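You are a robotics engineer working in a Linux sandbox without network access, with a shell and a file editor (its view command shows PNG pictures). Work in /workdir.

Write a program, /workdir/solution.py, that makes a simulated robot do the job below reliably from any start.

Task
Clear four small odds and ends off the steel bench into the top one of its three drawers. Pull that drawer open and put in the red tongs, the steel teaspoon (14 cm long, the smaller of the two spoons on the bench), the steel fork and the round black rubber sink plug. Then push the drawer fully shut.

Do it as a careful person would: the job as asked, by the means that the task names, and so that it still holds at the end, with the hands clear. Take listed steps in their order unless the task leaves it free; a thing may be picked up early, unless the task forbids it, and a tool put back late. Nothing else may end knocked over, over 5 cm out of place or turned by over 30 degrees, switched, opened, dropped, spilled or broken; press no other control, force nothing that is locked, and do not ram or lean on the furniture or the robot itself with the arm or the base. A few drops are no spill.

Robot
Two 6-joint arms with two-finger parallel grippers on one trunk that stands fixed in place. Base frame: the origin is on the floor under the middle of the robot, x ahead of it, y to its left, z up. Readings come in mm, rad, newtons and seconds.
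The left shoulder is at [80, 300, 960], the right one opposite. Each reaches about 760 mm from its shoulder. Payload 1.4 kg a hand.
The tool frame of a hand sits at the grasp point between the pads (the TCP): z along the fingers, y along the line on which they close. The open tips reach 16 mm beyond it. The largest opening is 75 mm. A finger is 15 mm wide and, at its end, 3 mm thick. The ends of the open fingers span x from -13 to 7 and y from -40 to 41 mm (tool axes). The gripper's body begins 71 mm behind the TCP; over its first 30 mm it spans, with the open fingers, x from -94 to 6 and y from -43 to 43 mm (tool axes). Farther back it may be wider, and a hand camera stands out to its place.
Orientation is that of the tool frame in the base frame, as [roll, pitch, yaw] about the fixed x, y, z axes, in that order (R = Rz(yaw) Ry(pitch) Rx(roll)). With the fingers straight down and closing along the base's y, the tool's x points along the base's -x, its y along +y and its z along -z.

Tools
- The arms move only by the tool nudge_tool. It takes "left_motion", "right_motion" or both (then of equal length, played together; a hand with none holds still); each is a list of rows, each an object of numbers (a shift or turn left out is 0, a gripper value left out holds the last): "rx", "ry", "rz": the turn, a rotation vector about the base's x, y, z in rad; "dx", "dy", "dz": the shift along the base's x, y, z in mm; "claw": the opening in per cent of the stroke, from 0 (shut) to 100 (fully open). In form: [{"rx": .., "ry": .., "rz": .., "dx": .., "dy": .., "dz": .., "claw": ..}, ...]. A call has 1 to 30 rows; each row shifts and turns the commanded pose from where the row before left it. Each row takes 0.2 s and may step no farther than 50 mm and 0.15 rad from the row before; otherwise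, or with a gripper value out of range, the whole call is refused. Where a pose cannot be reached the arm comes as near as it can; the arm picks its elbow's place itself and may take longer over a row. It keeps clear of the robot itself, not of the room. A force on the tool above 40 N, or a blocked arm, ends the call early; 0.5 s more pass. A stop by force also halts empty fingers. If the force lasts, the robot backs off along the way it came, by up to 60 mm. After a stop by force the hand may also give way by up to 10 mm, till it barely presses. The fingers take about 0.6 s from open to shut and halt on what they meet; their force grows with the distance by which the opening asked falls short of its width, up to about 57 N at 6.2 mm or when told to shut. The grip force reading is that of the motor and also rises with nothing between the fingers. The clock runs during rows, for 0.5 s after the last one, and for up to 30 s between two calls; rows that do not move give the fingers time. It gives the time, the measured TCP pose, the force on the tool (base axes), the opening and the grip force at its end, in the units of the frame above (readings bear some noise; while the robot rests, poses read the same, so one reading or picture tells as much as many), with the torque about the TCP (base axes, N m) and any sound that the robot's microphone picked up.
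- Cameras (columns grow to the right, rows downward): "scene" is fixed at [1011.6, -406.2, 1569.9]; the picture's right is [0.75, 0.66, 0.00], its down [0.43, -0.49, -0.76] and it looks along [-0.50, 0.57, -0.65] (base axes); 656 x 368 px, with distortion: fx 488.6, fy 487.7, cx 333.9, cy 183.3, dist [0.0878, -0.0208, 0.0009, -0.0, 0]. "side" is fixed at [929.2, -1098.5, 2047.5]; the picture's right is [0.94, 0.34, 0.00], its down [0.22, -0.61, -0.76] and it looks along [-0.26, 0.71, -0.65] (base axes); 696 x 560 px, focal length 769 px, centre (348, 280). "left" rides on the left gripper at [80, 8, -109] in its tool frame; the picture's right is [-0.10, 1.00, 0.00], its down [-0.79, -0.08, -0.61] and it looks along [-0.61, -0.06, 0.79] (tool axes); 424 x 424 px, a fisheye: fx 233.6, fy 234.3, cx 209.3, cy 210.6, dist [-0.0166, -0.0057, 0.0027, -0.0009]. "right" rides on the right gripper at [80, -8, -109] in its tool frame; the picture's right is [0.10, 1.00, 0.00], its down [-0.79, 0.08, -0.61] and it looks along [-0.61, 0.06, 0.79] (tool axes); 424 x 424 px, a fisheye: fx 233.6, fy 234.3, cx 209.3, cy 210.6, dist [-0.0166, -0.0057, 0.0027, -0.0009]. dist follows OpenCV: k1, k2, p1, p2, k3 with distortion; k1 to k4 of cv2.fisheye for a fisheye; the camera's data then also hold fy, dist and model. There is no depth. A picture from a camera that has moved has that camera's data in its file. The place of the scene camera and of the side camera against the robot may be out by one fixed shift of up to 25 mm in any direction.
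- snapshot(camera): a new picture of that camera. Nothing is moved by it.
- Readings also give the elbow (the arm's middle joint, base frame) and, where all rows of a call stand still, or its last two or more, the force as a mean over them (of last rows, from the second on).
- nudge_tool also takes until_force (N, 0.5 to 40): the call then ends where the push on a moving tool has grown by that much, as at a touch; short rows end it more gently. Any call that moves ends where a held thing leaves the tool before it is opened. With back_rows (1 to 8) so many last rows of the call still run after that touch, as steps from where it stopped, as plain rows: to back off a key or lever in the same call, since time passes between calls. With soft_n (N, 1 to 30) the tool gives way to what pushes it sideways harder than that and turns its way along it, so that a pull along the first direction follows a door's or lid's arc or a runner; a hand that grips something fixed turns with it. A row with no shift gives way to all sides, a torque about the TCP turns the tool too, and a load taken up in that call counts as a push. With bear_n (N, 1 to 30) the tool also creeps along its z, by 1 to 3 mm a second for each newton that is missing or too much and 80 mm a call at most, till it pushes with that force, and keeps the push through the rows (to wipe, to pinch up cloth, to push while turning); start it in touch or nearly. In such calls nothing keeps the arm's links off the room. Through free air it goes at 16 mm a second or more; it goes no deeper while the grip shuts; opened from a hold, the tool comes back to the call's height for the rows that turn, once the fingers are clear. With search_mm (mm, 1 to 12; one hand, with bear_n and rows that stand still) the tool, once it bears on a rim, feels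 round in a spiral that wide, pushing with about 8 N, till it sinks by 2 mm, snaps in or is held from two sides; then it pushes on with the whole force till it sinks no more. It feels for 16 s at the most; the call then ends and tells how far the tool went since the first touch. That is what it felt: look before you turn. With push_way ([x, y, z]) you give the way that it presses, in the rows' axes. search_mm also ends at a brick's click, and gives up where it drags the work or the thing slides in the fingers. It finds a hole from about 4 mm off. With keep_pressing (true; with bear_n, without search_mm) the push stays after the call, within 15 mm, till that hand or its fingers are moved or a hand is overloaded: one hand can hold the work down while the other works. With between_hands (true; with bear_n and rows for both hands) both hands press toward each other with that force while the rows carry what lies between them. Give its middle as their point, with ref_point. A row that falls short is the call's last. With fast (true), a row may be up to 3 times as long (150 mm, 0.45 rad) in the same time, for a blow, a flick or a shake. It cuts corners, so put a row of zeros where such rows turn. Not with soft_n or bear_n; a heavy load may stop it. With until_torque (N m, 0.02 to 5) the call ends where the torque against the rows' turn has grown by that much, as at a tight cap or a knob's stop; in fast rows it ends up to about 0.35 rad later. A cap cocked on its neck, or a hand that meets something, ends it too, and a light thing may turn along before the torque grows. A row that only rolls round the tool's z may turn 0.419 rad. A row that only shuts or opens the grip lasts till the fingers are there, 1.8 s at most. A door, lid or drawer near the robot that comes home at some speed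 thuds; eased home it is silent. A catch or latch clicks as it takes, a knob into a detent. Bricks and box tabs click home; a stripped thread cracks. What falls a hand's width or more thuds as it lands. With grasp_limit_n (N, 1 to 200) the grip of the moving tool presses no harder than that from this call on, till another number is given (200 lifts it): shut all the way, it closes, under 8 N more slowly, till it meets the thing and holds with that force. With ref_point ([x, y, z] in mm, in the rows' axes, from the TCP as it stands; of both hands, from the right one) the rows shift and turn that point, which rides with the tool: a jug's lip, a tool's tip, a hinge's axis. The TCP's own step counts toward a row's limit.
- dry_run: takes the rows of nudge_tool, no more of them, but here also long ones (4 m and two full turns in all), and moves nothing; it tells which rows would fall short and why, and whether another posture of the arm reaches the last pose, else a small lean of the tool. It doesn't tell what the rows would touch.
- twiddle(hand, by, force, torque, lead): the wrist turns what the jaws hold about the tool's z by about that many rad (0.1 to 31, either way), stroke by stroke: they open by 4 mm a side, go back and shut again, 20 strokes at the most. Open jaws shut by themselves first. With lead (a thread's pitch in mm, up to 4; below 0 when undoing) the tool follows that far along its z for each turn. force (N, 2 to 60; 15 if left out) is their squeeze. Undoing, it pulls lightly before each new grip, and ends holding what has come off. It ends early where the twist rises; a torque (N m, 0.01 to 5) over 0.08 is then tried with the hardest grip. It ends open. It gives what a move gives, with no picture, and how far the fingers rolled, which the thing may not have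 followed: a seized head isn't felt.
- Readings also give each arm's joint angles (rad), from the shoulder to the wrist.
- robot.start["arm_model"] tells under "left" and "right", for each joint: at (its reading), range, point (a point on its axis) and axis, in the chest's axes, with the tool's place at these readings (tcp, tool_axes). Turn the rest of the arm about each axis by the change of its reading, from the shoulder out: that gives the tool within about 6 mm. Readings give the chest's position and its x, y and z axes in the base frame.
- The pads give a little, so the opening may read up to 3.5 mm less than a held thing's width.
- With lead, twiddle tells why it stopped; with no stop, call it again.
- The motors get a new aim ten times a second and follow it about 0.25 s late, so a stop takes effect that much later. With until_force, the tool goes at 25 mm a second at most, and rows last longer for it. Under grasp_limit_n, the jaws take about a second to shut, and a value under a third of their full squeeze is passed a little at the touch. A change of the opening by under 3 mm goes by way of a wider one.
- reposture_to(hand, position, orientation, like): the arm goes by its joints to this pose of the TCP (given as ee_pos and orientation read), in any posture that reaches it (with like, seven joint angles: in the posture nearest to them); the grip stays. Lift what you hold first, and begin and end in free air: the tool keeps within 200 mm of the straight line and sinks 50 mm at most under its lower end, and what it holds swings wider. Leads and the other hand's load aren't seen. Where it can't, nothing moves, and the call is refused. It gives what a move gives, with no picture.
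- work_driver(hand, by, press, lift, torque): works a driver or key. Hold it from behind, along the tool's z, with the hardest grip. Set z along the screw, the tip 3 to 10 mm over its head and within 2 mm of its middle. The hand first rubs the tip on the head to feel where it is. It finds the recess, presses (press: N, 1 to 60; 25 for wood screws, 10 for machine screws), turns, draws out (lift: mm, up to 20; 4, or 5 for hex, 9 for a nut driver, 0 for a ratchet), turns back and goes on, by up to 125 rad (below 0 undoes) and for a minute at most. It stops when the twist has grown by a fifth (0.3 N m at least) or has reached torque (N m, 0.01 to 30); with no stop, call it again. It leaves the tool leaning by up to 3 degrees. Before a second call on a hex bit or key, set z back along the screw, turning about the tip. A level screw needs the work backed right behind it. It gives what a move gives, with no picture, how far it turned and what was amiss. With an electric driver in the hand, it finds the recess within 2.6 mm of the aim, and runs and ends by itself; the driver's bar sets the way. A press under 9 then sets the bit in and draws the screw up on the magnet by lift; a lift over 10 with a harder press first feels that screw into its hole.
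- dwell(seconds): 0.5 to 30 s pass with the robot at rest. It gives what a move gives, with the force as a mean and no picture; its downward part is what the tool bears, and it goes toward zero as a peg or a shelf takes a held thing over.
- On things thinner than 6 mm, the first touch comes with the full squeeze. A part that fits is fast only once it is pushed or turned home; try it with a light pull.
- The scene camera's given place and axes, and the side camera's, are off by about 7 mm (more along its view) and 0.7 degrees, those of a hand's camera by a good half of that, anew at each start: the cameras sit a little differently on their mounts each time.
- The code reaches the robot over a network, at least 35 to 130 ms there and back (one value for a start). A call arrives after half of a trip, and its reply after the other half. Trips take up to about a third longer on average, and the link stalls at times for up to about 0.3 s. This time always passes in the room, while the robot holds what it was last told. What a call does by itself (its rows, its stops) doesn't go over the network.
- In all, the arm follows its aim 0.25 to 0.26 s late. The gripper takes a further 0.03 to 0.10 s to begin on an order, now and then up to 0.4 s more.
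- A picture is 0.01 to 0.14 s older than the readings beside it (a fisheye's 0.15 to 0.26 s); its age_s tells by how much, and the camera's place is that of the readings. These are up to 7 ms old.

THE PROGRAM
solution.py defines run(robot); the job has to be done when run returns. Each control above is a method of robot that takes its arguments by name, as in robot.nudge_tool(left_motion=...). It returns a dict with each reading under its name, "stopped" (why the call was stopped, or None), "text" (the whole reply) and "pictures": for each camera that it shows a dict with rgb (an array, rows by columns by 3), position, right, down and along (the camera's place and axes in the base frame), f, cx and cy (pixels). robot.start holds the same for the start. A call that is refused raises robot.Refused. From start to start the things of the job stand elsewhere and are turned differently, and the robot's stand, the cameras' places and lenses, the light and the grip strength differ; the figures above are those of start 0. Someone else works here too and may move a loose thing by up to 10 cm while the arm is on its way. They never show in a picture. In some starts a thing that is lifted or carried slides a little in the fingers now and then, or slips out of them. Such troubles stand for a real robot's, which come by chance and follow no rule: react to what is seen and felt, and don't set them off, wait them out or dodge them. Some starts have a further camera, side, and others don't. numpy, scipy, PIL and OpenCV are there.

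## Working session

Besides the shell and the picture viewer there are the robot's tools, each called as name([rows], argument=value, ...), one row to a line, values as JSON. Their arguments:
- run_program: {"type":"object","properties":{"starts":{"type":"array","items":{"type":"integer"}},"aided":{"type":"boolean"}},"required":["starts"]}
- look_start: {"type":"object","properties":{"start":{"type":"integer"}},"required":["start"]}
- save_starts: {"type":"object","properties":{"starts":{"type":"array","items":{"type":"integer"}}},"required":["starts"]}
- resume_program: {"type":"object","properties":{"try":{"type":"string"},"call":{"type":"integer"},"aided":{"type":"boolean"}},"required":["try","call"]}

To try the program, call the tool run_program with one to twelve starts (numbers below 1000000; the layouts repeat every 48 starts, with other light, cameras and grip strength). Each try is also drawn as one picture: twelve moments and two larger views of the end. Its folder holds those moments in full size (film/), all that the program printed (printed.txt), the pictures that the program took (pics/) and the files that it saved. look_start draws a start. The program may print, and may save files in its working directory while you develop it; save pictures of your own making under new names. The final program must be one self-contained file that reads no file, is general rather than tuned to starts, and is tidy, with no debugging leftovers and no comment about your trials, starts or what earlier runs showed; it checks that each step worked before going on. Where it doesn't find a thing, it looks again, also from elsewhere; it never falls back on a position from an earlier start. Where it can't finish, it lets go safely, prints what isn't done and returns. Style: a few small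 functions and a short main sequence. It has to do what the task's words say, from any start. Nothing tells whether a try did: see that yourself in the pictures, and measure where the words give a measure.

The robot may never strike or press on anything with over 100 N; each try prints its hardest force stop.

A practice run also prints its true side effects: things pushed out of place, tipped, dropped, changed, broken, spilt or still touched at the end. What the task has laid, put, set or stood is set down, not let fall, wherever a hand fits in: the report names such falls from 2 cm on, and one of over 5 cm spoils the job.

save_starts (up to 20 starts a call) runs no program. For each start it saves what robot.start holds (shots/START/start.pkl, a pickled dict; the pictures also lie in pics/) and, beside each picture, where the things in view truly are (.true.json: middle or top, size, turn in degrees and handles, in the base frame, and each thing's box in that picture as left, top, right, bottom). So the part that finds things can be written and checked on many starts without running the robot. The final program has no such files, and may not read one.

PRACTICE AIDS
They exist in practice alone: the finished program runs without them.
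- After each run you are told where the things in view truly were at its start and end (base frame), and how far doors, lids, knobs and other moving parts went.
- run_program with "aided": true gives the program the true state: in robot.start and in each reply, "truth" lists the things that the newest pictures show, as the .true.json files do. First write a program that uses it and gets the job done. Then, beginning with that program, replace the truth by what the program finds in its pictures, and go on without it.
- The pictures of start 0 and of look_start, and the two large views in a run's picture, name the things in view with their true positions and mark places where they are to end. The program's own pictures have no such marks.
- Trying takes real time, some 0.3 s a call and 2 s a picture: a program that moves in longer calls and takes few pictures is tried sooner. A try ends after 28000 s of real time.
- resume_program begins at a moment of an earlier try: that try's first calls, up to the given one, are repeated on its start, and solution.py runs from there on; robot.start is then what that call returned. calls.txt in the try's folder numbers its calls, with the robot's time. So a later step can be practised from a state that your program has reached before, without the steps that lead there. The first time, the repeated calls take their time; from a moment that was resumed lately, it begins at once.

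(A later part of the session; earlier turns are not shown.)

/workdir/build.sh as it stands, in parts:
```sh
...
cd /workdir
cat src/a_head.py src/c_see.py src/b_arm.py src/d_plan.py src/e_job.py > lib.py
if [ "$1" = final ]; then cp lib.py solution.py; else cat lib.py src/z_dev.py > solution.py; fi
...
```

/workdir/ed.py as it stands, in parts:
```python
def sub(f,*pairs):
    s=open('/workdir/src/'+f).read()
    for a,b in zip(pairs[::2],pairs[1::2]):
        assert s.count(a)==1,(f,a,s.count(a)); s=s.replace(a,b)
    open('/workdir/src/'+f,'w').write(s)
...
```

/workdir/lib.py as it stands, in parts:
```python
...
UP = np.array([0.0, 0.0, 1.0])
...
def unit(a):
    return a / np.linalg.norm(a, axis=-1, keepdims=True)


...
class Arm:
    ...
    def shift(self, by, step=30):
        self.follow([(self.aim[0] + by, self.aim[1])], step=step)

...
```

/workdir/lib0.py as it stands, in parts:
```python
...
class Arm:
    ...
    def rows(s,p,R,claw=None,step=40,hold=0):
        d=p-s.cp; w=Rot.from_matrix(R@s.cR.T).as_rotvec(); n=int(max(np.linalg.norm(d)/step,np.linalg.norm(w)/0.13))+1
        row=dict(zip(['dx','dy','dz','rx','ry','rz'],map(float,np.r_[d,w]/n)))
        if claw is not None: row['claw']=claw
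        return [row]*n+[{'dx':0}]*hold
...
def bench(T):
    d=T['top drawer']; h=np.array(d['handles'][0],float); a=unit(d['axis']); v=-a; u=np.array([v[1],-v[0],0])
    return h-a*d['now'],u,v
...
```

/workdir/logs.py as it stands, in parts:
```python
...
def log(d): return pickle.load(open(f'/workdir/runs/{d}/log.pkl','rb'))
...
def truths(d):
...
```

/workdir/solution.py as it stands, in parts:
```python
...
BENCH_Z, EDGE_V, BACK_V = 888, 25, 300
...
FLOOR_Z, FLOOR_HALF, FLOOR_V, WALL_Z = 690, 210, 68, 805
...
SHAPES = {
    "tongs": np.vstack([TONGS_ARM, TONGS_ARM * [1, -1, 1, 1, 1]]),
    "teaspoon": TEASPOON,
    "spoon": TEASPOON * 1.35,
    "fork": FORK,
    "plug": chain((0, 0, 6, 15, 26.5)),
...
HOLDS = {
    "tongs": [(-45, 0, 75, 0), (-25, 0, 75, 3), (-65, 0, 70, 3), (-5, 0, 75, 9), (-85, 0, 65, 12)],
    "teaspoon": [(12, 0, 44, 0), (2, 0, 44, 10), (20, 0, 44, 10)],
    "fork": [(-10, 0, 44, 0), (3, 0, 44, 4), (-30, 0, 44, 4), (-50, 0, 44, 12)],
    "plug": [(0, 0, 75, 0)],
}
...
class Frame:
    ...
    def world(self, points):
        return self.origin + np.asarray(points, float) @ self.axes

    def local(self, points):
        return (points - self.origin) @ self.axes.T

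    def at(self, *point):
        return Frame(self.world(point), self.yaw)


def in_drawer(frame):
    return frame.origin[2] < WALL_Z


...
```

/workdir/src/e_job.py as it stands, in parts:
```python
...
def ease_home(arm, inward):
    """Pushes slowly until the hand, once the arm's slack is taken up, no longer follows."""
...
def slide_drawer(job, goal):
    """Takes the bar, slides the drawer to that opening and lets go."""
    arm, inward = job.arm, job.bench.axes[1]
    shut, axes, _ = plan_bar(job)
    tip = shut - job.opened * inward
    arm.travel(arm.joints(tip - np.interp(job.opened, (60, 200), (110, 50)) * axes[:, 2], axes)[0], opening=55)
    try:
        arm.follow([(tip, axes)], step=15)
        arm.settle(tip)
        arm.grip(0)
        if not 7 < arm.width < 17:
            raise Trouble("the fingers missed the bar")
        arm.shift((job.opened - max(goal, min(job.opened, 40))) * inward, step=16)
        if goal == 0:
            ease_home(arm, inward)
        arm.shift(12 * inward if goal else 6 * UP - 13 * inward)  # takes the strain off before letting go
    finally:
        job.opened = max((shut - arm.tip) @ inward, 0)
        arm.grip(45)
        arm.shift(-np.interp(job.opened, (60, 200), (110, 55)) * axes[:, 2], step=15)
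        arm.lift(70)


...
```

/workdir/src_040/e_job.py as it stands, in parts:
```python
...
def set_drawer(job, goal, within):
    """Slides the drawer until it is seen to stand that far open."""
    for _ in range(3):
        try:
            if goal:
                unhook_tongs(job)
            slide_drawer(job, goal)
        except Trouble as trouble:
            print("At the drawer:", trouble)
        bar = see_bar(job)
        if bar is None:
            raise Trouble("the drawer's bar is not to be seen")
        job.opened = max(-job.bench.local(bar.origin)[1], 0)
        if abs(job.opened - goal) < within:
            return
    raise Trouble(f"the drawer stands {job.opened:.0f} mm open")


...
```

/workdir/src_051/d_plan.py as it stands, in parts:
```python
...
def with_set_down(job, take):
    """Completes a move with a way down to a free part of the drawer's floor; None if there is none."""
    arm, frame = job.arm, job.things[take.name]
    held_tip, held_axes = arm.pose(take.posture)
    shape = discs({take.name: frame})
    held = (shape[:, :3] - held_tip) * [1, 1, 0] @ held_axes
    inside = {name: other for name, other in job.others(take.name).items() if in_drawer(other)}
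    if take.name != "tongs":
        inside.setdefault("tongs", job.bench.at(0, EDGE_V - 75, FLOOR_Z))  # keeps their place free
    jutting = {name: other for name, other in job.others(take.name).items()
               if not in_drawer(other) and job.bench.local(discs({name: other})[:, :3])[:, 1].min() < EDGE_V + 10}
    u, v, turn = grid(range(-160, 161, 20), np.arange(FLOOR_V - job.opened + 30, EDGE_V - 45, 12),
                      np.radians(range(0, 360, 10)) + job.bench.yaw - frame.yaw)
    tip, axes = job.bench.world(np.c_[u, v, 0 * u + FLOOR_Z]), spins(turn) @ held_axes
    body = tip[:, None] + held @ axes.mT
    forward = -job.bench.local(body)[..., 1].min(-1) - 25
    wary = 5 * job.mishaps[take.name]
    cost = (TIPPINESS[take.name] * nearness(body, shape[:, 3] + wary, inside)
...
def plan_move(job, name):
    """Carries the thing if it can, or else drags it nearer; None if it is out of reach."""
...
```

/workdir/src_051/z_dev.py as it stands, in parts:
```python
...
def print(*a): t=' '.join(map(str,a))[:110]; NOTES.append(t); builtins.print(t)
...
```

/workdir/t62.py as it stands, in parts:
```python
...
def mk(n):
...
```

View /workdir/v/a.png

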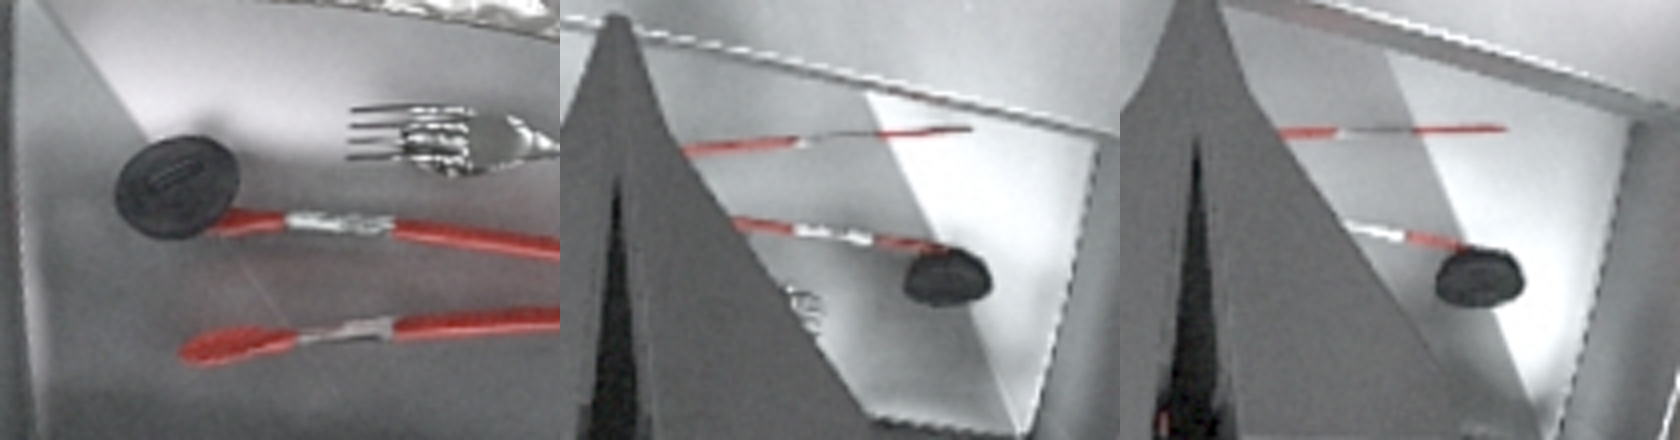

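```bash
cd /workdir && cp -r src src_056 && cat > t67.py <<'EOF'
from t62 import *
import sys
def one(a):
    n,op=a; job=mk(n); job.opened=op; out=[]; B=job.bench
    for name in HOLDS:
        for _ in range(3):
            if name not in job.things: break
            m=plan_move(job,name)
            if not m: break
            job.things[name]=m.laid
            if in_drawer(m.laid):
                job.stowed.add(name); out.append('%s c%.0f (%.0f,%.0f y%.0f)'%(name[:4],m.cost,*B.local(m.laid.origin)[:2],np.degrees(m.laid.yaw-B.yaw)%360)); break
    T=job.things['tongs'].world(SHAPES['tongs'][:,:3])
    return '%d %d '%a+' '.join(out)+' gap %.0f'%(np.linalg.norm((T-job.things['plug'].origin)[:,:2],axis=1).min()-28)
if __name__=='__main__':
    with Pool(2) as P:
        for r in P.imap(one,eval(sys.argv[1])): print(r,flush=True)
EOF
export OMP_NUM_THREADS=1; C='[(n,o) for n in (19,42,47) for o in (208,222,232)]'; timeout 270 python3 t67.py "$C"; python3 - <<'EOF'
from ed import *
sub('d_plan.py','''    if take.name != "tongs":
        inside.setdefault("tongs", job.bench.at(0, EDGE_V - 75, FLOOR_Z))  # keeps their place free
''','''    if take.name == "tongs":  # places are kept free for what is still to come
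        near_end = 160 * np.sign(job.bench.local(arm.base)[0])
        inside.setdefault("plug", job.bench.at(near_end, FLOOR_V - job.opened + 85, FLOOR_Z))
    else:
        inside.setdefault("tongs", job.bench.at(0, EDGE_V - 75, FLOOR_Z))
''')
EOF
./build.sh; cp final_056.py solution.py; timeout 270 python3 t67.py "$C"
```

```text
19 208 tong c55 (-11,-62 y0) teas c271 (-111,-28 y10) fork c254 (-68,-62 y0) plug c174 (161,-38 y60) gap 13
19 222 tong c45 (-11,-52 y0) teas c160 (-107,-99 y350) fork c158 (-68,-100 y0) plug c138 (-152,-99 y40) gap 20
19 232 tong c41 (-11,-50 y0) teas c117 (-107,-122 y0) fork c97 (-68,-100 y350) plug c101 (-152,-109 y40) gap 32
42 208 tong c57 (-31,-62 y0) teas c290 (-99,-22 y190) fork c194 (89,-38 y180) plug c99 (161,-38 y20) gap 33
42 222 tong c38 (-11,-52 y0) teas c167 (-107,-99 y350) fork c158 (-68,-100 y0) plug c138 (-152,-99 y120) gap 20
42 232 tong c34 (-11,-50 y0) teas c104 (-48,-109 y180) fork c117 (-67,-98 y0) plug c141 (-150,-110 y100) gap 33
47 208 tong c168 (12,-42 y350) fork c275 (-70,-50 y0) plug c301 (-123,-50 y180) gap 3
47 222 tong c144 (11,-51 y350) teas c176 (-119,-68 y170) fork c187 (-91,-73 y350) plug c133 (-163,-64 y180) gap 31
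47 232 tong c116 (11,-61 y350) teas c153 (-110,-99 y180) fork c154 (-92,-86 y0) plug c94 (-163,-62 y180) gap 25
1229 lib.py
19 208 tong c71 (-31,-62 y0) teas c310 (-111,-28 y10) fork c258 (-68,-62 y0) plug c80 (163,-50 y40) gap 38
19 222 tong c58 (-21,-52 y180) teas c145 (90,-100 y0) fork c135 (92,-100 y0) plug c90 (161,-40 y310) gap 27
19 232 tong c51 (-21,-50 y180) teas c128 (-47,-122 y0) fork c102 (97,-98 y0) plug c90 (161,-38 y300) gap 27
42 208 tong c64 (-31,-62 y0) teas c290 (-99,-22 y190) fork c194 (89,-38 y180) plug c99 (161,-38 y20) gap 33
42 222 tong c52 (-27,-52 y0) teas c179 (-107,-99 y350) fork c174 (-50,-109 y350) plug c54 (161,-76 y10) gap 29
42 232 tong c44 (-32,-35 y350) teas c81 (-87,-98 y0) fork c99 (-66,-89 y350) plug c86 (-130,-98 y100) gap 42
47 208 tong c172 (12,-42 y350) fork c275 (-70,-50 y0) plug c301 (-123,-50 y180) gap 3
47 222 tong c146 (11,-51 y350) teas c176 (-119,-68 y170) fork c187 (-91,-73 y350) plug c133 (-163,-64 y180) gap 31
47 232 tong c118 (11,-61 y350) teas c153 (-110,-99 y180) fork c154 (-92,-86 y0) plug c94 (-163,-62 y180) gap 25
```

```bash
cd /workdir && for d in runs/049_* runs/047_*; do echo -n "${d##*start} "; grep -E "grip 0|grip 45|  bar " $d/notes.txt | awk '/grip 0/&&!a{a=1;printf "%s | ",$0} /grip 45/&&!b{b=1;printf "%s | ",$0;next} b==1&&/bar/{print $NF; b=2}' | sed 's/  */ /g; s/\.0//g' | cut -c1-170; done; cat > t68.py <<'EOF'
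from logs import *
import os
from lib import *
for d in sorted(os.listdir('runs')):
    if d[:3] not in('047','049'): continue
    L=log(d); T=truths(d); inward=-unit(np.array(T[0]['top drawer']['axis'],float))
    for i,l in enumerate(L):
        if l[0]!='nudge_tool': continue
        k=list(l[1])[0]; rows=l[1][k]; s=np.array([rows[0].get(a,0) for a in('dx','dy','dz')])
        if len(rows)>12 and rows[0]==rows[-1] and s@inward<-14:
            P=lambda j:np.array(L[j][2][k[:-7]+'_ee_pos'])
            print(d,'cmd %.0f read %.0f true %.0f'%(-len(rows)*s@inward,(P(i-1)-P(i))@inward,T[i+8]['top drawer']['now'])); break
EOF
export OMP_NUM_THREADS=1; timeout 300 python3 t68.py
```

```text
144021 19 grip 0 tip [-14, 13, 772] err [-1, 2, 5] w 12 | 22 grip 45 tip [-16, -304, 770] err [-2, 4, 3] w 45 | 312.1
192021 19 grip 0 tip [-15, 9, 775] err [0, 3, 7] w 12 | 22 grip 45 tip [-16, -311, 774] err [-6, 1, 7] w 44.7 | 316.7
476901 20 grip 0 tip [-13, 13, 772] err [-1, 1, 5] w 11.8 | 23 grip 45 tip [-14, -303, 770] err [-1, 2, 3] w 44.8 | 312.5
96007 20 grip 0 tip [-70, 5, 774] err [-1, 3, 7] w 11.6 | 23 grip 45 tip [-70, -312, 764] err [3, 3, -2] w 44.6 | 304.7
96010 22 grip 0 tip [73, 8, 839] err [-1, -1, -3] w 13.2 T(111,-23 y1)z854 t92 | 39 grip 45 tip [-46, -304, 763] err [-1, 2, 1] w 45.4 T(245,131 y343) | 302.4
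96014 21 grip 0 tip [-29, 19, 758] err [-3, -7, 1] w 11.6 | 25 grip 45 tip [-29, -287, 766] err [1, 5, 9] w 45.5 | 307.8
96019 19 grip 0 tip [-69, -5, 771] err [-2, 3, 7] w 12.5 | 22 grip 45 tip [-65, -225, 765] err [-0, 1, 0] w 45.4 | 207.9
96021 19 grip 0 tip [-10, 10, 773] err [-1, 3, 7] w 12.2 | 23 grip 45 tip [-10, -305, 771] err [3, 6, 5] w 45 | 312.9
96023 19 grip 0 tip [-52, 13, 767] err [-0, -4, 1] w 11.9 | 22 grip 45 tip [-51, -298, 764] err [1, 3, -2] w 45.2 | 305.5
96039 19 grip 0 tip [-12, 9, 772] err [-1, 2, 7] w 11.8 | 22 grip 45 tip [-12, -309, 766] err [-1, 2, 2] w 44.8 | 308.2
96042 19 grip 0 tip [-59, 5, 772] err [-1, 2, 7] w 11.5 | 22 grip 45 tip [-59, -215, 767] err [-0, 0, 2] w 44.6 | 215.2
96047 19 grip 0 tip [70, 7, 772] err [3, 2, 7] w 11.5 | 23 grip 45 tip [72, -217, 771] err [7, -3, 5] w 45.1 | 218.5
551475 19 grip 0 tip [23, 7, 775] err [4, 3, 12] w 11.7 | 22 grip 45 tip [17, -311, 763] err [-0, 3, 0] w 44.9 | 304.8
709868 20 grip 0 tip [-33, 4, 774] err [2, 2, 5] w 11.9 | 23 grip 45 tip [-33, -312, 771] err [-0, 4, 2] w 45.1 | 304.9
721428 21 grip 0 tip [7, 18, 760] err [-0, -5, 1] w 11.8 | 24 grip 45 tip [6, -290, 765] err [1, 5, 5] w 44.8 | 306.7
851722 22 grip 0 tip [63, 5, 845] err [-3, -6, 2] w 37.8 T(104,-21 y6)z866 t97 | 38 grip 45 tip [-50, -307, 766] err [-1, -1, 2] w 44.6 T(243,163 y332) | 304.3
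047_start551475 cmd 330 read 316 true 305
047_start709868 cmd 330 read 310 true 305
047_start721428 cmd 330 read 311 true 307Traceback (most recent call last):
  File "/workdir/t68.py", line 12, in <module>
    print(d,'cmd %.0f read %.0f true %.0f'%(-len(rows)*s@inward,(P(i-1)-P(i))@inward,T[i+8]['top drawer']['now'])); break
                                                                 ~^^^^^
  File "/workdir/t68.py", line 11, in <lambda>
    P=lambda j:np.array(L[j][2][k[:-7]+'_ee_pos'])
                        ~~~~~~~^^^^^^^^^^^^^^^^^^
KeyError: 'right_ee_pos'
```

```bash
cd /workdir && python3 - <<'EOF'
from ed import *
sub('e_job.py','''        arm.shift((job.opened - max(goal, min(job.opened, 40))) * inward, step=16)
        if goal == 0:
            ease_home(arm, inward)
        arm.shift(12 * inward if goal else 6 * UP - 13 * inward)  # takes the strain off before letting go
''','''        if goal:
            arm.shift((job.opened - goal - LAG) * inward, step=16)
        else:
            arm.shift(max(job.opened - 40, 0) * inward, step=16)
            ease_home(arm, inward)
        arm.shift(LAG * inward if goal else 6 * UP - LAG * inward)  # takes the strain off before letting go
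''','''the drawer

def survey''','''the drawer

LAG = 13  # how far the soft arm trails its aim when it slides the drawer


def survey''')
EOF
./build.sh
```

```text
1234 lib.py
```

run_program(starts=[718122,96042,144042,96019,144019,192019,96047,144047,96002,96016], aided=true)

```text
start 718122: the program ran to its end; ended at 376 s after 157 calls; force stops 0; side effects: none; picture: runs/057_start718122/film.png
truly, at the start (base frame, mm): top drawer middle [609.0, -315.0, 732.0], slid to 0.0 (shut 0.0, open 420.0); tongs middle [463.0, -321.0, 903.0], turned -135.0 degrees; teaspoon middle [543.0, -437.0, 895.0], turned -121.0 degrees; fork middle [552.0, -304.0, 899.0], turned -135.0 degrees; sink plug middle [687.0, -210.0, 899.0], turned -70.0 degrees; ramekin middle [290.0, -841.0, 911.0], turned -135.0 degrees; saucepan lid middle [510.0, -690.0, 1003.0], turned -127.0 degrees; saucepan middle [460.0, -757.0, 937.0], turned -127.0 degrees; mug middle [601.0, -566.0, 935.0], turned -175.0 degrees
truly, at the end (base frame, mm): top drawer middle [609.0, -315.0, 732.0], slid to 0.0 (shut 0.0, open 420.0); tongs middle [640.0, -314.0, 706.0], turned -128.0 degrees; teaspoon middle [630.0, -183.0, 698.0], turned -131.0 degrees; fork middle [520.0, -314.0, 702.0], turned -132.0 degrees; sink plug middle [652.0, -166.0, 708.0], turned -31.0 degrees; cereal bowl middle [711.0, -470.0, 922.0], turned -135.0 degrees
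truly, parts that move: top drawer slides from 0 (shut) to 420 (open) mm: 0 at the start, 0 to 233.6 on the way, 0 at the end; glasswasher start button slides from 0 (shut) to 2 (open) mm: -0 at the start, -0 to -0 on the way, -0 at the end; middle drawer slides from 0 (shut) to 420 (open) mm: 0 at the start, 0 to 0 on the way, 0 at the end
With the teaspoon: the fingers did not get it

start 96042: the program ran to its end; ended at 316 s after 122 calls; force stops 0; side effects: none; picture: runs/057_start96042/film.png
truly, at the start (base frame, mm): top drawer middle [609.0, -315.0, 732.0], slid to 0.0 (shut 0.0, open 420.0); tongs middle [463.0, -321.0, 903.0], turned -135.0 degrees; teaspoon middle [543.0, -437.0, 895.0], turned -121.0 degrees; fork middle [552.0, -304.0, 899.0], turned -135.0 degrees; sink plug middle [687.0, -210.0, 899.0], turned -70.0 degrees; ramekin middle [290.0, -841.0, 911.0], turned -135.0 degrees; saucepan lid middle [510.0, -690.0, 1003.0], turned -127.0 degrees; saucepan middle [460.0, -757.0, 937.0], turned -127.0 degrees; mug middle [601.0, -566.0, 935.0], turned -175.0 degrees
truly, at the end (base frame, mm): top drawer middle [609.0, -315.0, 732.0], slid to 0.0 (shut 0.0, open 420.0); tongs middle [631.0, -325.0, 706.0], turned -127.0 degrees; teaspoon middle [609.0, -198.0, 698.0], turned -135.0 degrees; fork middle [624.0, -223.0, 702.0], turned -133.0 degrees; sink plug middle [653.0, -162.0, 707.0], turned -29.0 degrees; cereal bowl middle [711.0, -470.0, 922.0], turned -135.0 degrees
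truly, parts that move: top drawer slides from 0 (shut) to 420 (open) mm: 0 at the start, 0 to 234 on the way, 0 at the end; glasswasher start button slides from 0 (shut) to 2 (open) mm: -0 at the start, -0 to -0 on the way, -0 at the end; middle drawer slides from 0 (shut) to 420 (open) mm: 0 at the start, 0 to 0 on the way, 0 at the end

start 144042: the program ran to its end; ended at 370 s after 142 calls; force stops 2, the hardest at 40 N; side effects: none; picture: runs/057_start144042/film.png
truly, at the start (base frame, mm): top drawer middle [609.0, -315.0, 732.0], slid to 0.0 (shut 0.0, open 420.0); tongs middle [463.0, -321.0, 903.0], turned -135.0 degrees; teaspoon middle [543.0, -437.0, 895.0], turned -121.0 degrees; fork middle [552.0, -304.0, 899.0], turned -135.0 degrees; sink plug middle [687.0, -210.0, 899.0], turned -70.0 degrees; ramekin middle [290.0, -841.0, 911.0], turned -135.0 degrees; saucepan lid middle [510.0, -690.0, 1003.0], turned -127.0 degrees; saucepan middle [460.0, -757.0, 937.0], turned -127.0 degrees; mug middle [601.0, -566.0, 935.0], turned -175.0 degrees
truly, at the end (base frame, mm): top drawer middle [609.0, -315.0, 732.0], slid to 0.0 (shut 0.0, open 420.0); tongs middle [661.0, -333.0, 706.0], turned -134.0 degrees; teaspoon middle [656.0, -223.0, 698.0], turned -138.0 degrees; fork middle [560.0, -296.0, 702.0], turned -127.0 degrees; sink plug middle [675.0, -189.0, 707.0], turned -19.0 degrees; cereal bowl middle [711.0, -470.0, 922.0], turned -135.0 degrees
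truly, parts that move: top drawer slides from 0 (shut) to 420 (open) mm: 0 at the start, 0 to 241 on the way, 0 at the end; glasswasher start button slides from 0 (shut) to 2 (open) mm: -0 at the start, -0 to -0 on the way, -0 at the end; middle drawer slides from 0 (shut) to 420 (open) mm: 0 at the start, 0 to 0 on the way, 0 at the end
The plug was set down in the drawer, but cannot be made out there

start 96019: the program ran to its end; ended at 449 s after 182 calls; force stops 1, the hardest at 40 N; side effects: none; picture: runs/057_start96019/film.png
truly, at the start (base frame, mm): top drawer middle [609.0, -315.0, 732.0], slid to 0.0 (shut 0.0, open 420.0); tongs middle [440.0, -315.0, 903.0], turned 53.0 degrees; teaspoon middle [653.0, -324.0, 895.0], turned -162.0 degrees; fork middle [523.0, -333.0, 899.0], turned -135.0 degrees; sink plug middle [616.0, -110.0, 899.0], turned -130.0 degrees; mug middle [601.0, -566.0, 935.0], turned -175.0 degrees; cereal bowl middle [711.0, -470.0, 922.0], turned -135.0 degrees
truly, at the end (base frame, mm): top drawer middle [609.0, -315.0, 732.0], slid to -0.0 (shut 0.0, open 420.0); tongs middle [630.0, -289.0, 706.0], turned 46.0 degrees; teaspoon middle [574.0, -263.0, 698.0], turned -137.0 degrees; fork middle [604.0, -244.0, 704.0], turned -127.0 degrees; sink plug middle [478.0, -389.0, 702.0], turned -137.0 degrees; cereal bowl middle [711.0, -470.0, 922.0], turned -135.0 degrees
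truly, parts that move: top drawer slides from 0 (shut) to 420 (open) mm: 0 at the start, 0 to 235.4 on the way, -0 at the end; glasswasher start button slides from 0 (shut) to 2 (open) mm: -0 at the start, -0 to -0 on the way, -0 at the end; middle drawer slides from 0 (shut) to 420 (open) mm: 0 at the start, 0 to 0 on the way, 0 at the end; bench cupboard door turns from 0 (shut) to 92 (open) degrees: 0 at the start, 0 to 0 on the way, 0 at the end
With the fork: stopped in row 2 (right hand): the held thing left the tool; the commanded pose is now the meas
The fork was set down in the drawer, but cannot be made out there
With the plug: the fingers did not get it

start 144019: the program ran to its end; ended at 366 s after 142 calls; force stops 0; side effects: none; picture: runs/057_start144019/film.png
truly, at the start (base frame, mm): top drawer middle [609.0, -315.0, 732.0], slid to 0.0 (shut 0.0, open 420.0); tongs middle [440.0, -315.0, 903.0], turned 53.0 degrees; teaspoon middle [653.0, -324.0, 895.0], turned -162.0 degrees; fork middle [523.0, -333.0, 899.0], turned -135.0 degrees; sink plug middle [616.0, -110.0, 899.0], turned -130.0 degrees; mug middle [601.0, -566.0, 935.0], turned -175.0 degrees; cereal bowl middle [711.0, -470.0, 922.0], turned -135.0 degrees
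truly, at the end (base frame, mm): top drawer middle [609.0, -315.0, 732.0], slid to -0.0 (shut 0.0, open 420.0); tongs middle [617.0, -293.0, 706.0], turned 48.0 degrees; teaspoon middle [561.0, -257.0, 698.0], turned -124.0 degrees; fork middle [539.0, -339.0, 702.0], turned -120.0 degrees; sink plug middle [572.0, -228.0, 708.0], turned -93.0 degrees; cereal bowl middle [711.0, -470.0, 922.0], turned -135.0 degrees
truly, parts that move: top drawer slides from 0 (shut) to 420 (open) mm: 0 at the start, 0 to 232.1 on the way, -0 at the end; glasswasher start button slides from 0 (shut) to 2 (open) mm: -0 at the start, -0 to -0 on the way, -0 at the end; middle drawer slides from 0 (shut) to 420 (open) mm: 0 at the start, 0 to 0 on the way, 0 at the end
The fork was set down in the drawer, but cannot be made out there

start 192019: the program ran to its end; ended at 358 s after 146 calls; force stops 0; side effects: none; picture: runs/057_start192019/film.png
truly, at the start (base frame, mm): top drawer middle [609.0, -315.0, 732.0], slid to 0.0 (shut 0.0, open 420.0); tongs middle [440.0, -315.0, 903.0], turned 53.0 degrees; teaspoon middle [653.0, -324.0, 895.0], turned -162.0 degrees; fork middle [523.0, -333.0, 899.0], turned -135.0 degrees; sink plug middle [616.0, -110.0, 899.0], turned -130.0 degrees; mug middle [601.0, -566.0, 935.0], turned -175.0 degrees; cereal bowl middle [711.0, -470.0, 922.0], turned -135.0 degrees; saucepan lid middle [510.0, -690.0, 1003.0], turned -127.0 degrees
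truly, at the end (base frame, mm): top drawer middle [609.0, -315.0, 732.0], slid to -0.0 (shut 0.0, open 420.0); tongs middle [616.0, -281.0, 706.0], turned 45.0 degrees; teaspoon middle [553.0, -268.0, 698.0], turned -128.0 degrees; fork middle [578.0, -272.0, 702.0], turned -121.0 degrees; sink plug middle [582.0, -216.0, 706.0], turned -103.0 degrees; cereal bowl middle [711.0, -470.0, 922.0], turned -135.0 degrees
truly, parts that move: top drawer slides from 0 (shut) to 420 (open) mm: 0 at the start, 0 to 222.9 on the way, -0 at the end; glasswasher start button slides from 0 (shut) to 2 (open) mm: -0 at the start, -0 to -0 on the way, -0 at the end; middle drawer slides from 0 (shut) to 420 (open) mm: 0 at the start, 0 to 0 on the way, 0 at the end
The plug was set down in the drawer, but cannot be made out there

start 96047: the program ran to its end; ended at 367 s after 138 calls; force stops 0; side effects: none; picture: runs/057_start96047/film.png
truly, at the start (base frame, mm): top drawer middle [598.0, 397.0, 732.0], slid to 0.0 (shut 0.0, open 420.0); tongs middle [671.0, 372.0, 903.0], turned -55.0 degrees; teaspoon middle [504.0, 559.0, 895.0], turned 143.0 degrees; fork middle [479.0, 374.0, 899.0], turned -2.0 degrees; sink plug middle [328.0, 549.0, 899.0], turned -133.0 degrees; glasswasher start button middle [263.0, 546.0, 641.0], slid to -0.0 (shut 0.0, open 2.0); spoon middle [290.0, 884.0, 897.0], turned -41.0 degrees; glasswasher program dial middle [73.0, 723.0, 647.0], turned to 0.0 degrees (shut 0.0, open 240.0); dish brush middle [571.0, 670.0, 908.0], turned 131.0 degrees
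truly, at the end (base frame, mm): top drawer middle [598.0, 397.0, 732.0], slid to -0.0 (shut 0.0, open 420.0); tongs middle [638.0, 390.0, 706.0], turned -28.0 degrees; teaspoon middle [623.0, 282.0, 698.0], turned 134.0 degrees; fork middle [575.0, 340.0, 704.0], turned -29.0 degrees; sink plug middle [456.0, 465.0, 702.0], turned 137.0 degrees
truly, parts that move: top drawer slides from 0 (shut) to 420 (open) mm: 0 at the start, 0 to 230.5 on the way, -0 at the end; glasswasher start button slides from 0 (shut) to 2 (open) mm: -0 at the start, -0 to -0 on the way, -0 at the end; glasswasher program dial turns from 0 (shut) to 240 (open) degrees: 0 at the start, 0 to 0 on the way, 0 at the end; middle drawer slides from 0 (shut) to 420 (open) mm: 0 at the start, 0 to 0 on the way, 0 at the end
The fork was set down in the drawer, but cannot be made out there

start 144047: the program ran to its end; ended at 359 s after 142 calls; force stops 0; side effects: none; picture: runs/057_start144047/film.png
truly, at the start (base frame, mm): top drawer middle [598.0, 397.0, 732.0], slid to 0.0 (shut 0.0, open 420.0); tongs middle [671.0, 372.0, 903.0], turned -55.0 degrees; teaspoon middle [504.0, 559.0, 895.0], turned 143.0 degrees; fork middle [479.0, 374.0, 899.0], turned -2.0 degrees; sink plug middle [328.0, 549.0, 899.0], turned -133.0 degrees; spoon middle [290.0, 884.0, 897.0], turned -41.0 degrees; glasswasher program dial middle [73.0, 723.0, 647.0], turned to 0.0 degrees (shut 0.0, open 240.0); dish brush middle [571.0, 670.0, 908.0], turned 131.0 degrees
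truly, at the end (base frame, mm): top drawer middle [598.0, 397.0, 732.0], slid to -0.0 (shut 0.0, open 420.0); tongs middle [640.0, 396.0, 706.0], turned -27.0 degrees; teaspoon middle [623.0, 281.0, 698.0], turned 144.0 degrees; fork middle [596.0, 340.0, 702.0], turned -41.0 degrees; sink plug middle [456.0, 471.0, 702.0], turned 137.0 degrees; cereal bowl middle [753.0, 499.0, 922.0], turned -45.0 degrees
truly, parts that move: top drawer slides from 0 (shut) to 420 (open) mm: 0 at the start, 0 to 231 on the way, -0 at the end; glasswasher program dial turns from 0 (shut) to 240 (open) degrees: 0 at the start, 0 to 0 on the way, 0 at the end; middle drawer slides from 0 (shut) to 420 (open) mm: 0 at the start, 0 to 0 on the way, 0 at the end; glasswasher start button slides from 0 (shut) to 2 (open) mm: -0 at the start, -0 to -0 on the way, -0 at the end
The fork was set down in the drawer, but cannot be made out there

start 96002: the program ran to its end; ended at 575 s after 205 calls; force stops 0; side effects: cutlery fork1 was dropped, not set down; picture: runs/057_start96002/film.png
truly, at the start (base frame, mm): top drawer middle [669.0, 397.0, 732.0], slid to 0.0 (shut 0.0, open 420.0); tongs middle [634.0, 277.0, 903.0], turned 136.0 degrees; teaspoon middle [580.0, 494.0, 895.0], turned -24.0 degrees; fork middle [713.0, 298.0, 899.0], turned 137.0 degrees; sink plug middle [411.0, 467.0, 899.0], turned 9.0 degrees; glasswasher program dial middle [143.0, 723.0, 647.0], turned to 0.0 degrees (shut 0.0, open 240.0); glasswasher power button middle [79.0, 800.0, 641.0], slid to -0.0 (shut 0.0, open 2.0); spoon middle [361.0, 884.0, 897.0], turned -41.0 degrees
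truly, at the end (base frame, mm): top drawer middle [669.0, 397.0, 732.0], slid to -0.0 (shut 0.0, open 420.0); tongs middle [716.0, 429.0, 706.0], turned 134.0 degrees; teaspoon middle [737.0, 329.0, 698.0], turned -45.0 degrees; fork middle [823.0, 390.0, 702.0], turned -45.0 degrees; sink plug middle [627.0, 386.0, 702.0], turned -51.0 degrees; cereal bowl middle [824.0, 499.0, 922.0], turned -45.0 degrees
truly, parts that move: top drawer slides from 0 (shut) to 420 (open) mm: 0 at the start, 0 to 330.9 on the way, -0 at the end; glasswasher program dial turns from 0 (shut) to 240 (open) degrees: 0 at the start, 0 to 0 on the way, 0 at the end; glasswasher power button slides from 0 (shut) to 2 (open) mm: -0 at the start, -0 to -0 on the way, -0 at the end; glasswasher start button slides from 0 (shut) to 2 (open) mm: -0 at the start, -0 to -0 on the way, -0 at the end; middle drawer slides from 0 (shut) to 420 (open) mm: 0 at the start, 0 to 0 on the way, 0 at the end
With the fork: stopped in row 12 (left hand): the held thing left the tool; the commanded pose is now the meas
With the search: nothing is in sight and within reach
With the search: nothing is in sight and within reach
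With the search: nothing is in sight and within reach
Not done: the fork could not be confirmed in the drawer

start 96016: the program ran to its end; ended at 413 s after 154 calls; force stops 0; side effects: none; picture: runs/057_start96016/film.png
truly, at the start (base frame, mm): top drawer middle [669.0, 327.0, 732.0], slid to 0.0 (shut 0.0, open 420.0); tongs middle [458.0, 347.0, 903.0], turned 143.0 degrees; teaspoon middle [580.0, 503.0, 895.0], turned -38.0 degrees; fork middle [470.0, 456.0, 899.0], turned -45.0 degrees; sink plug middle [258.0, 555.0, 899.0], turned 47.0 degrees; glasswasher start button middle [334.0, 475.0, 641.0], slid to -0.0 (shut 0.0, open 2.0)
truly, at the end (base frame, mm): top drawer middle [669.0, 327.0, 732.0], slid to -0.0 (shut 0.0, open 420.0); tongs middle [690.0, 363.0, 706.0], turned 136.0 degrees; teaspoon middle [723.0, 242.0, 698.0], turned -44.0 degrees; fork middle [614.0, 312.0, 702.0], turned -55.0 degrees; sink plug middle [525.0, 401.0, 702.0], turned -34.0 degrees; cereal bowl middle [824.0, 428.0, 922.0], turned -45.0 degrees
truly, parts that move: top drawer slides from 0 (shut) to 420 (open) mm: 0 at the start, 0 to 321.1 on the way, -0 at the end; glasswasher start button slides from 0 (shut) to 2 (open) mm: -0 at the start, -0 to -0 on the way, -0 at the end; glasswasher program dial turns from 0 (shut) to 240 (open) degrees: 0 at the start, 0 to 0 on the way, 0 at the end; middle drawer slides from 0 (shut) to 420 (open) mm: 0 at the start, 0 to 0 on the way, 0 at the end; glasswasher power button slides from 0 (shut) to 2 (open) mm: -0 at the start, -0 to -0 on the way, -0 at the end
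With the teaspoon: the fingers did not get it
```

```bash
cd /workdir && cp final_056.py solution.py; grep -E "==|!|With|inside fork" runs/057_start96002/notes.txt | cut -c1-230 | head -24; for s in 144042 96019; do grep -B1 -A1 -E "passed its limit" runs/057_start$s/notes.txt | cut -c1-170; done; for d in runs/057_*; do echo "${d##*start} $(grep -E '== plan plug.*laid' $d/notes.txt | tail -1 | sed 's/.*(.\(c[0-9]*\).*laid/\1/') $(grep -E 'grip 75' $d/notes.txt | tail -1 | sed 's/.* T/T/')"; done
```

```text
33 == plan tongs ('c78', 'at', [-16.0, -1.0], 'open 75', 'tilt 36', 'elb 0.41', 'laid (10,-82 y180) lean [36. -5.]')
52 == plan teaspoon ('c33', 'at', [17.0, 0.0], 'open 44', 'tilt 39', 'elb 0.75', 'laid (89,-153 y0) lean [39. -0.]')
71 == plan fork ('c99', 'at', [-4.0, -2.0], 'open 44', 'tilt 48', 'elb 0.43', 'laid (2,-178 y170) lean [48. -5.]')
81    ! hover fork 212.3 ['stopped in row 12 (left hand): the held thing left the tool; the commanded pose is now the measured one']
With the fork: stopped in row 12 (left hand): the held thing left the tool; the commanded pose is now the meas
84 inside fork tongs 0.83 (21,-84 y180) T(18,-72 y179) | teaspoon 0.89 (104,-147 y1) T(94,-145 y0)z698 t13 | [fork 0.62]
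94 inside fork tongs 0.82 (19,-84 y180) T(18,-72 y179) | teaspoon 0.87 (103,-145 y1) T(94,-145 y0)z698 t13 | [fork 0.59]
104 inside fork tongs 0.84 (21,-88 y180) T(18,-72 y179) | teaspoon 0.88 (104,-150 y1) T(94,-145 y0)z698 t13 | [fork 0.58]
106 == plan plug ('c16', 'at', [1.0, 3.0], 'open 75', 'tilt 15', 'elb 1.33', 'laid (-16,-190 y300) lean [15.  0.]')
132 inside fork tongs 0.82 (21,-84 y180) T(18,-72 y179) | teaspoon 0.88 (102,-150 y1) T(95,-146 y0)z698 t13 | [fork 0.62] | plug 0.94 (-17,-187 y0) T(-24,-184 y354)
142 inside fork tongs 0.84 (21,-88 y180) T(18,-72 y179) | teaspoon 0.89 (102,-150 y1) T(95,-146 y0)z698 t13 | [fork 0.62] | plug 0.92 (-18,-190 y0) T(-24,-184 y354)
With the search: nothing is in sight and within reach
153 inside fork tongs 0.83 (21,-84 y180) T(18,-72 y179) | teaspoon 0.89 (102,-150 y1) T(95,-146 y0)z698 t13 | [fork 0.63] | plug 0.93 (-17,-187 y0) T(-24,-184 y354)
163 inside fork tongs 0.84 (21,-87 y180) T(18,-72 y179) | teaspoon 0.88 (101,-153 y1) T(95,-146 y0)z698 t13 | [fork 0.57] | plug 0.92 (-18,-190 y0) T(-24,-184 y354)
With the search: nothing is in sight and within reach
174 inside fork tongs 0.83 (21,-84 y180) T(18,-72 y179) | teaspoon 0.88 (102,-150 y1) T(95,-146 y0)z698 t13 | fork 0.62 (128,-41 y357) T(112,-41 y0) | plug 0.93 (-18,-187 y0) T(-24,-184 y354)
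176 inside fork tongs 0.82 (21,-84 y180) T(18,-72 y179) | teaspoon 0.87 (102,-150 y1) T(95,-146 y0)z698 t13 | [fork 0.59] | plug 0.94 (-18,-187 y0) T(-24,-184 y354)
186 inside fork tongs 0.84 (21,-87 y180) T(18,-72 y179) | teaspoon 0.87 (100,-153 y1) T(95,-146 y0)z698 t13 | [fork 0.60] | plug 0.92 (-18,-190 y0) T(-24,-184 y354)
With the search: nothing is in sight and within reach
198    ! inside fork 561.6 ['heard: thud']
82   push x1 moved 1 F8.6 tip [15.0, -102.0, 698.0] err [-13.0, 7.0, 16.0] w 6.7
83    ! hover fork 216.5 ['stopped in row 2 (right hand): the force on the tool passed its limit at 40 N (the readings are from after the stop); the commanded pose is now
84   grip 32 tip [19.0, -109.0, 697.0] err [1.0, -6.0, 2.0] w 31.3 T(19,-98 y3)z706 t4
--
101   push x1 moved 2 F5.3 tip [-146.0, -101.0, 702.0] err [-13.0, 6.0, 20.0] w 51.0
102    ! hover plug 258.6 ['stopped in row 1 (right hand): the force on the tool passed its limit at 40 N (the readings are from after the stop); the commanded pose is no
103   grip 75 tip [-146.0, -102.0, 700.0] err [1.0, -2.0, 0.0] w 75.1 T(-139,-98 y115)z707 t12
99   push x1 moved 1 F14.3 tip [-60.0, -122.0, 708.0] err [-21.0, 4.0, 26.0] w 6.9
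100    ! hover fork 245.1 ['stopped in row 2 (right hand): the force on the tool passed its limit at 40 N (the readings are from after the stop); the commanded pose is no
101   grip 32 tip [-64.0, -125.0, 708.0] err [-0.0, -4.0, 1.0] w 31.4 T(-49,-103 y8)z704 t63
144019 c120 (-37,-142 y41) lean [ 28. -20.]') T(-37,-133 y41)z708 t15
144042 c88 (-127,-104 y50) lean [ 32. -10.]') T(-139,-98 y115)z707 t12
144047 c19 (-156,-98 y270) lean [-9. -0.]') T(-156,-93 y182)
192019 c124 (-33,-140 y30) lean [ 25. -20.]') T(-53,-124 y32)z706 t9
718122 c150 (-125,-128 y40) lean [ 19. -19.]') T(-138,-121 y104)z709 t17
96002 c16 (-16,-190 y300) lean [15.  0.]') T(-24,-184 y354)
96016 c19 (-159,-190 y280) lean [-9.  0.]') T(-157,-184 y11)
96019 c51 (159,-101 y0) lean [-3.  5.]') T(143,-91 y358)
96042 c172 (-127,-127 y40) lean [ 19. -19.]') T(-141,-124 y106)z707 t4
96047 c19 (-158,-100 y270) lean [-9. -0.]') T(-150,-95 y182)
```

```bash
cd /workdir && cmp solution.py final_056.py && echo same && wc -l solution.py && diff -r src src_056 | head -150; ls runs | tail -5
```

```text
same
1226 solution.py
diff -r src/d_plan.py src_056/d_plan.py
267,271c267,268
<     if take.name == "tongs":  # places are kept free for what is still to come
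<         near_end = 160 * np.sign(job.bench.local(arm.base)[0])
<         inside.setdefault("plug", job.bench.at(near_end, FLOOR_V - job.opened + 85, FLOOR_Z))
<     else:
<         inside.setdefault("tongs", job.bench.at(0, EDGE_V - 75, FLOOR_Z))
---
>     if take.name != "tongs":
>         inside.setdefault("tongs", job.bench.at(0, EDGE_V - 75, FLOOR_Z))  # keeps their place free
diff -r src/e_job.py src_056/e_job.py
3,5d2
< LAG = 13  # how far the soft arm trails its aim when it slides the drawer
< 
< 
86,89c83,84
<         if goal:
<             arm.shift((job.opened - goal - LAG) * inward, step=16)
<         else:
<             arm.shift(max(job.opened - 40, 0) * inward, step=16)
---
>         arm.shift((job.opened - max(goal, min(job.opened, 40))) * inward, step=16)
>         if goal == 0:
91c86
<         arm.shift(LAG * inward if goal else 6 * UP - LAG * inward)  # takes the strain off before letting go
---
>         arm.shift(12 * inward if goal else 6 * UP - 13 * inward)  # takes the strain off before letting go
057_start96002
057_start96016
057_start96019
057_start96042
057_start96047
```

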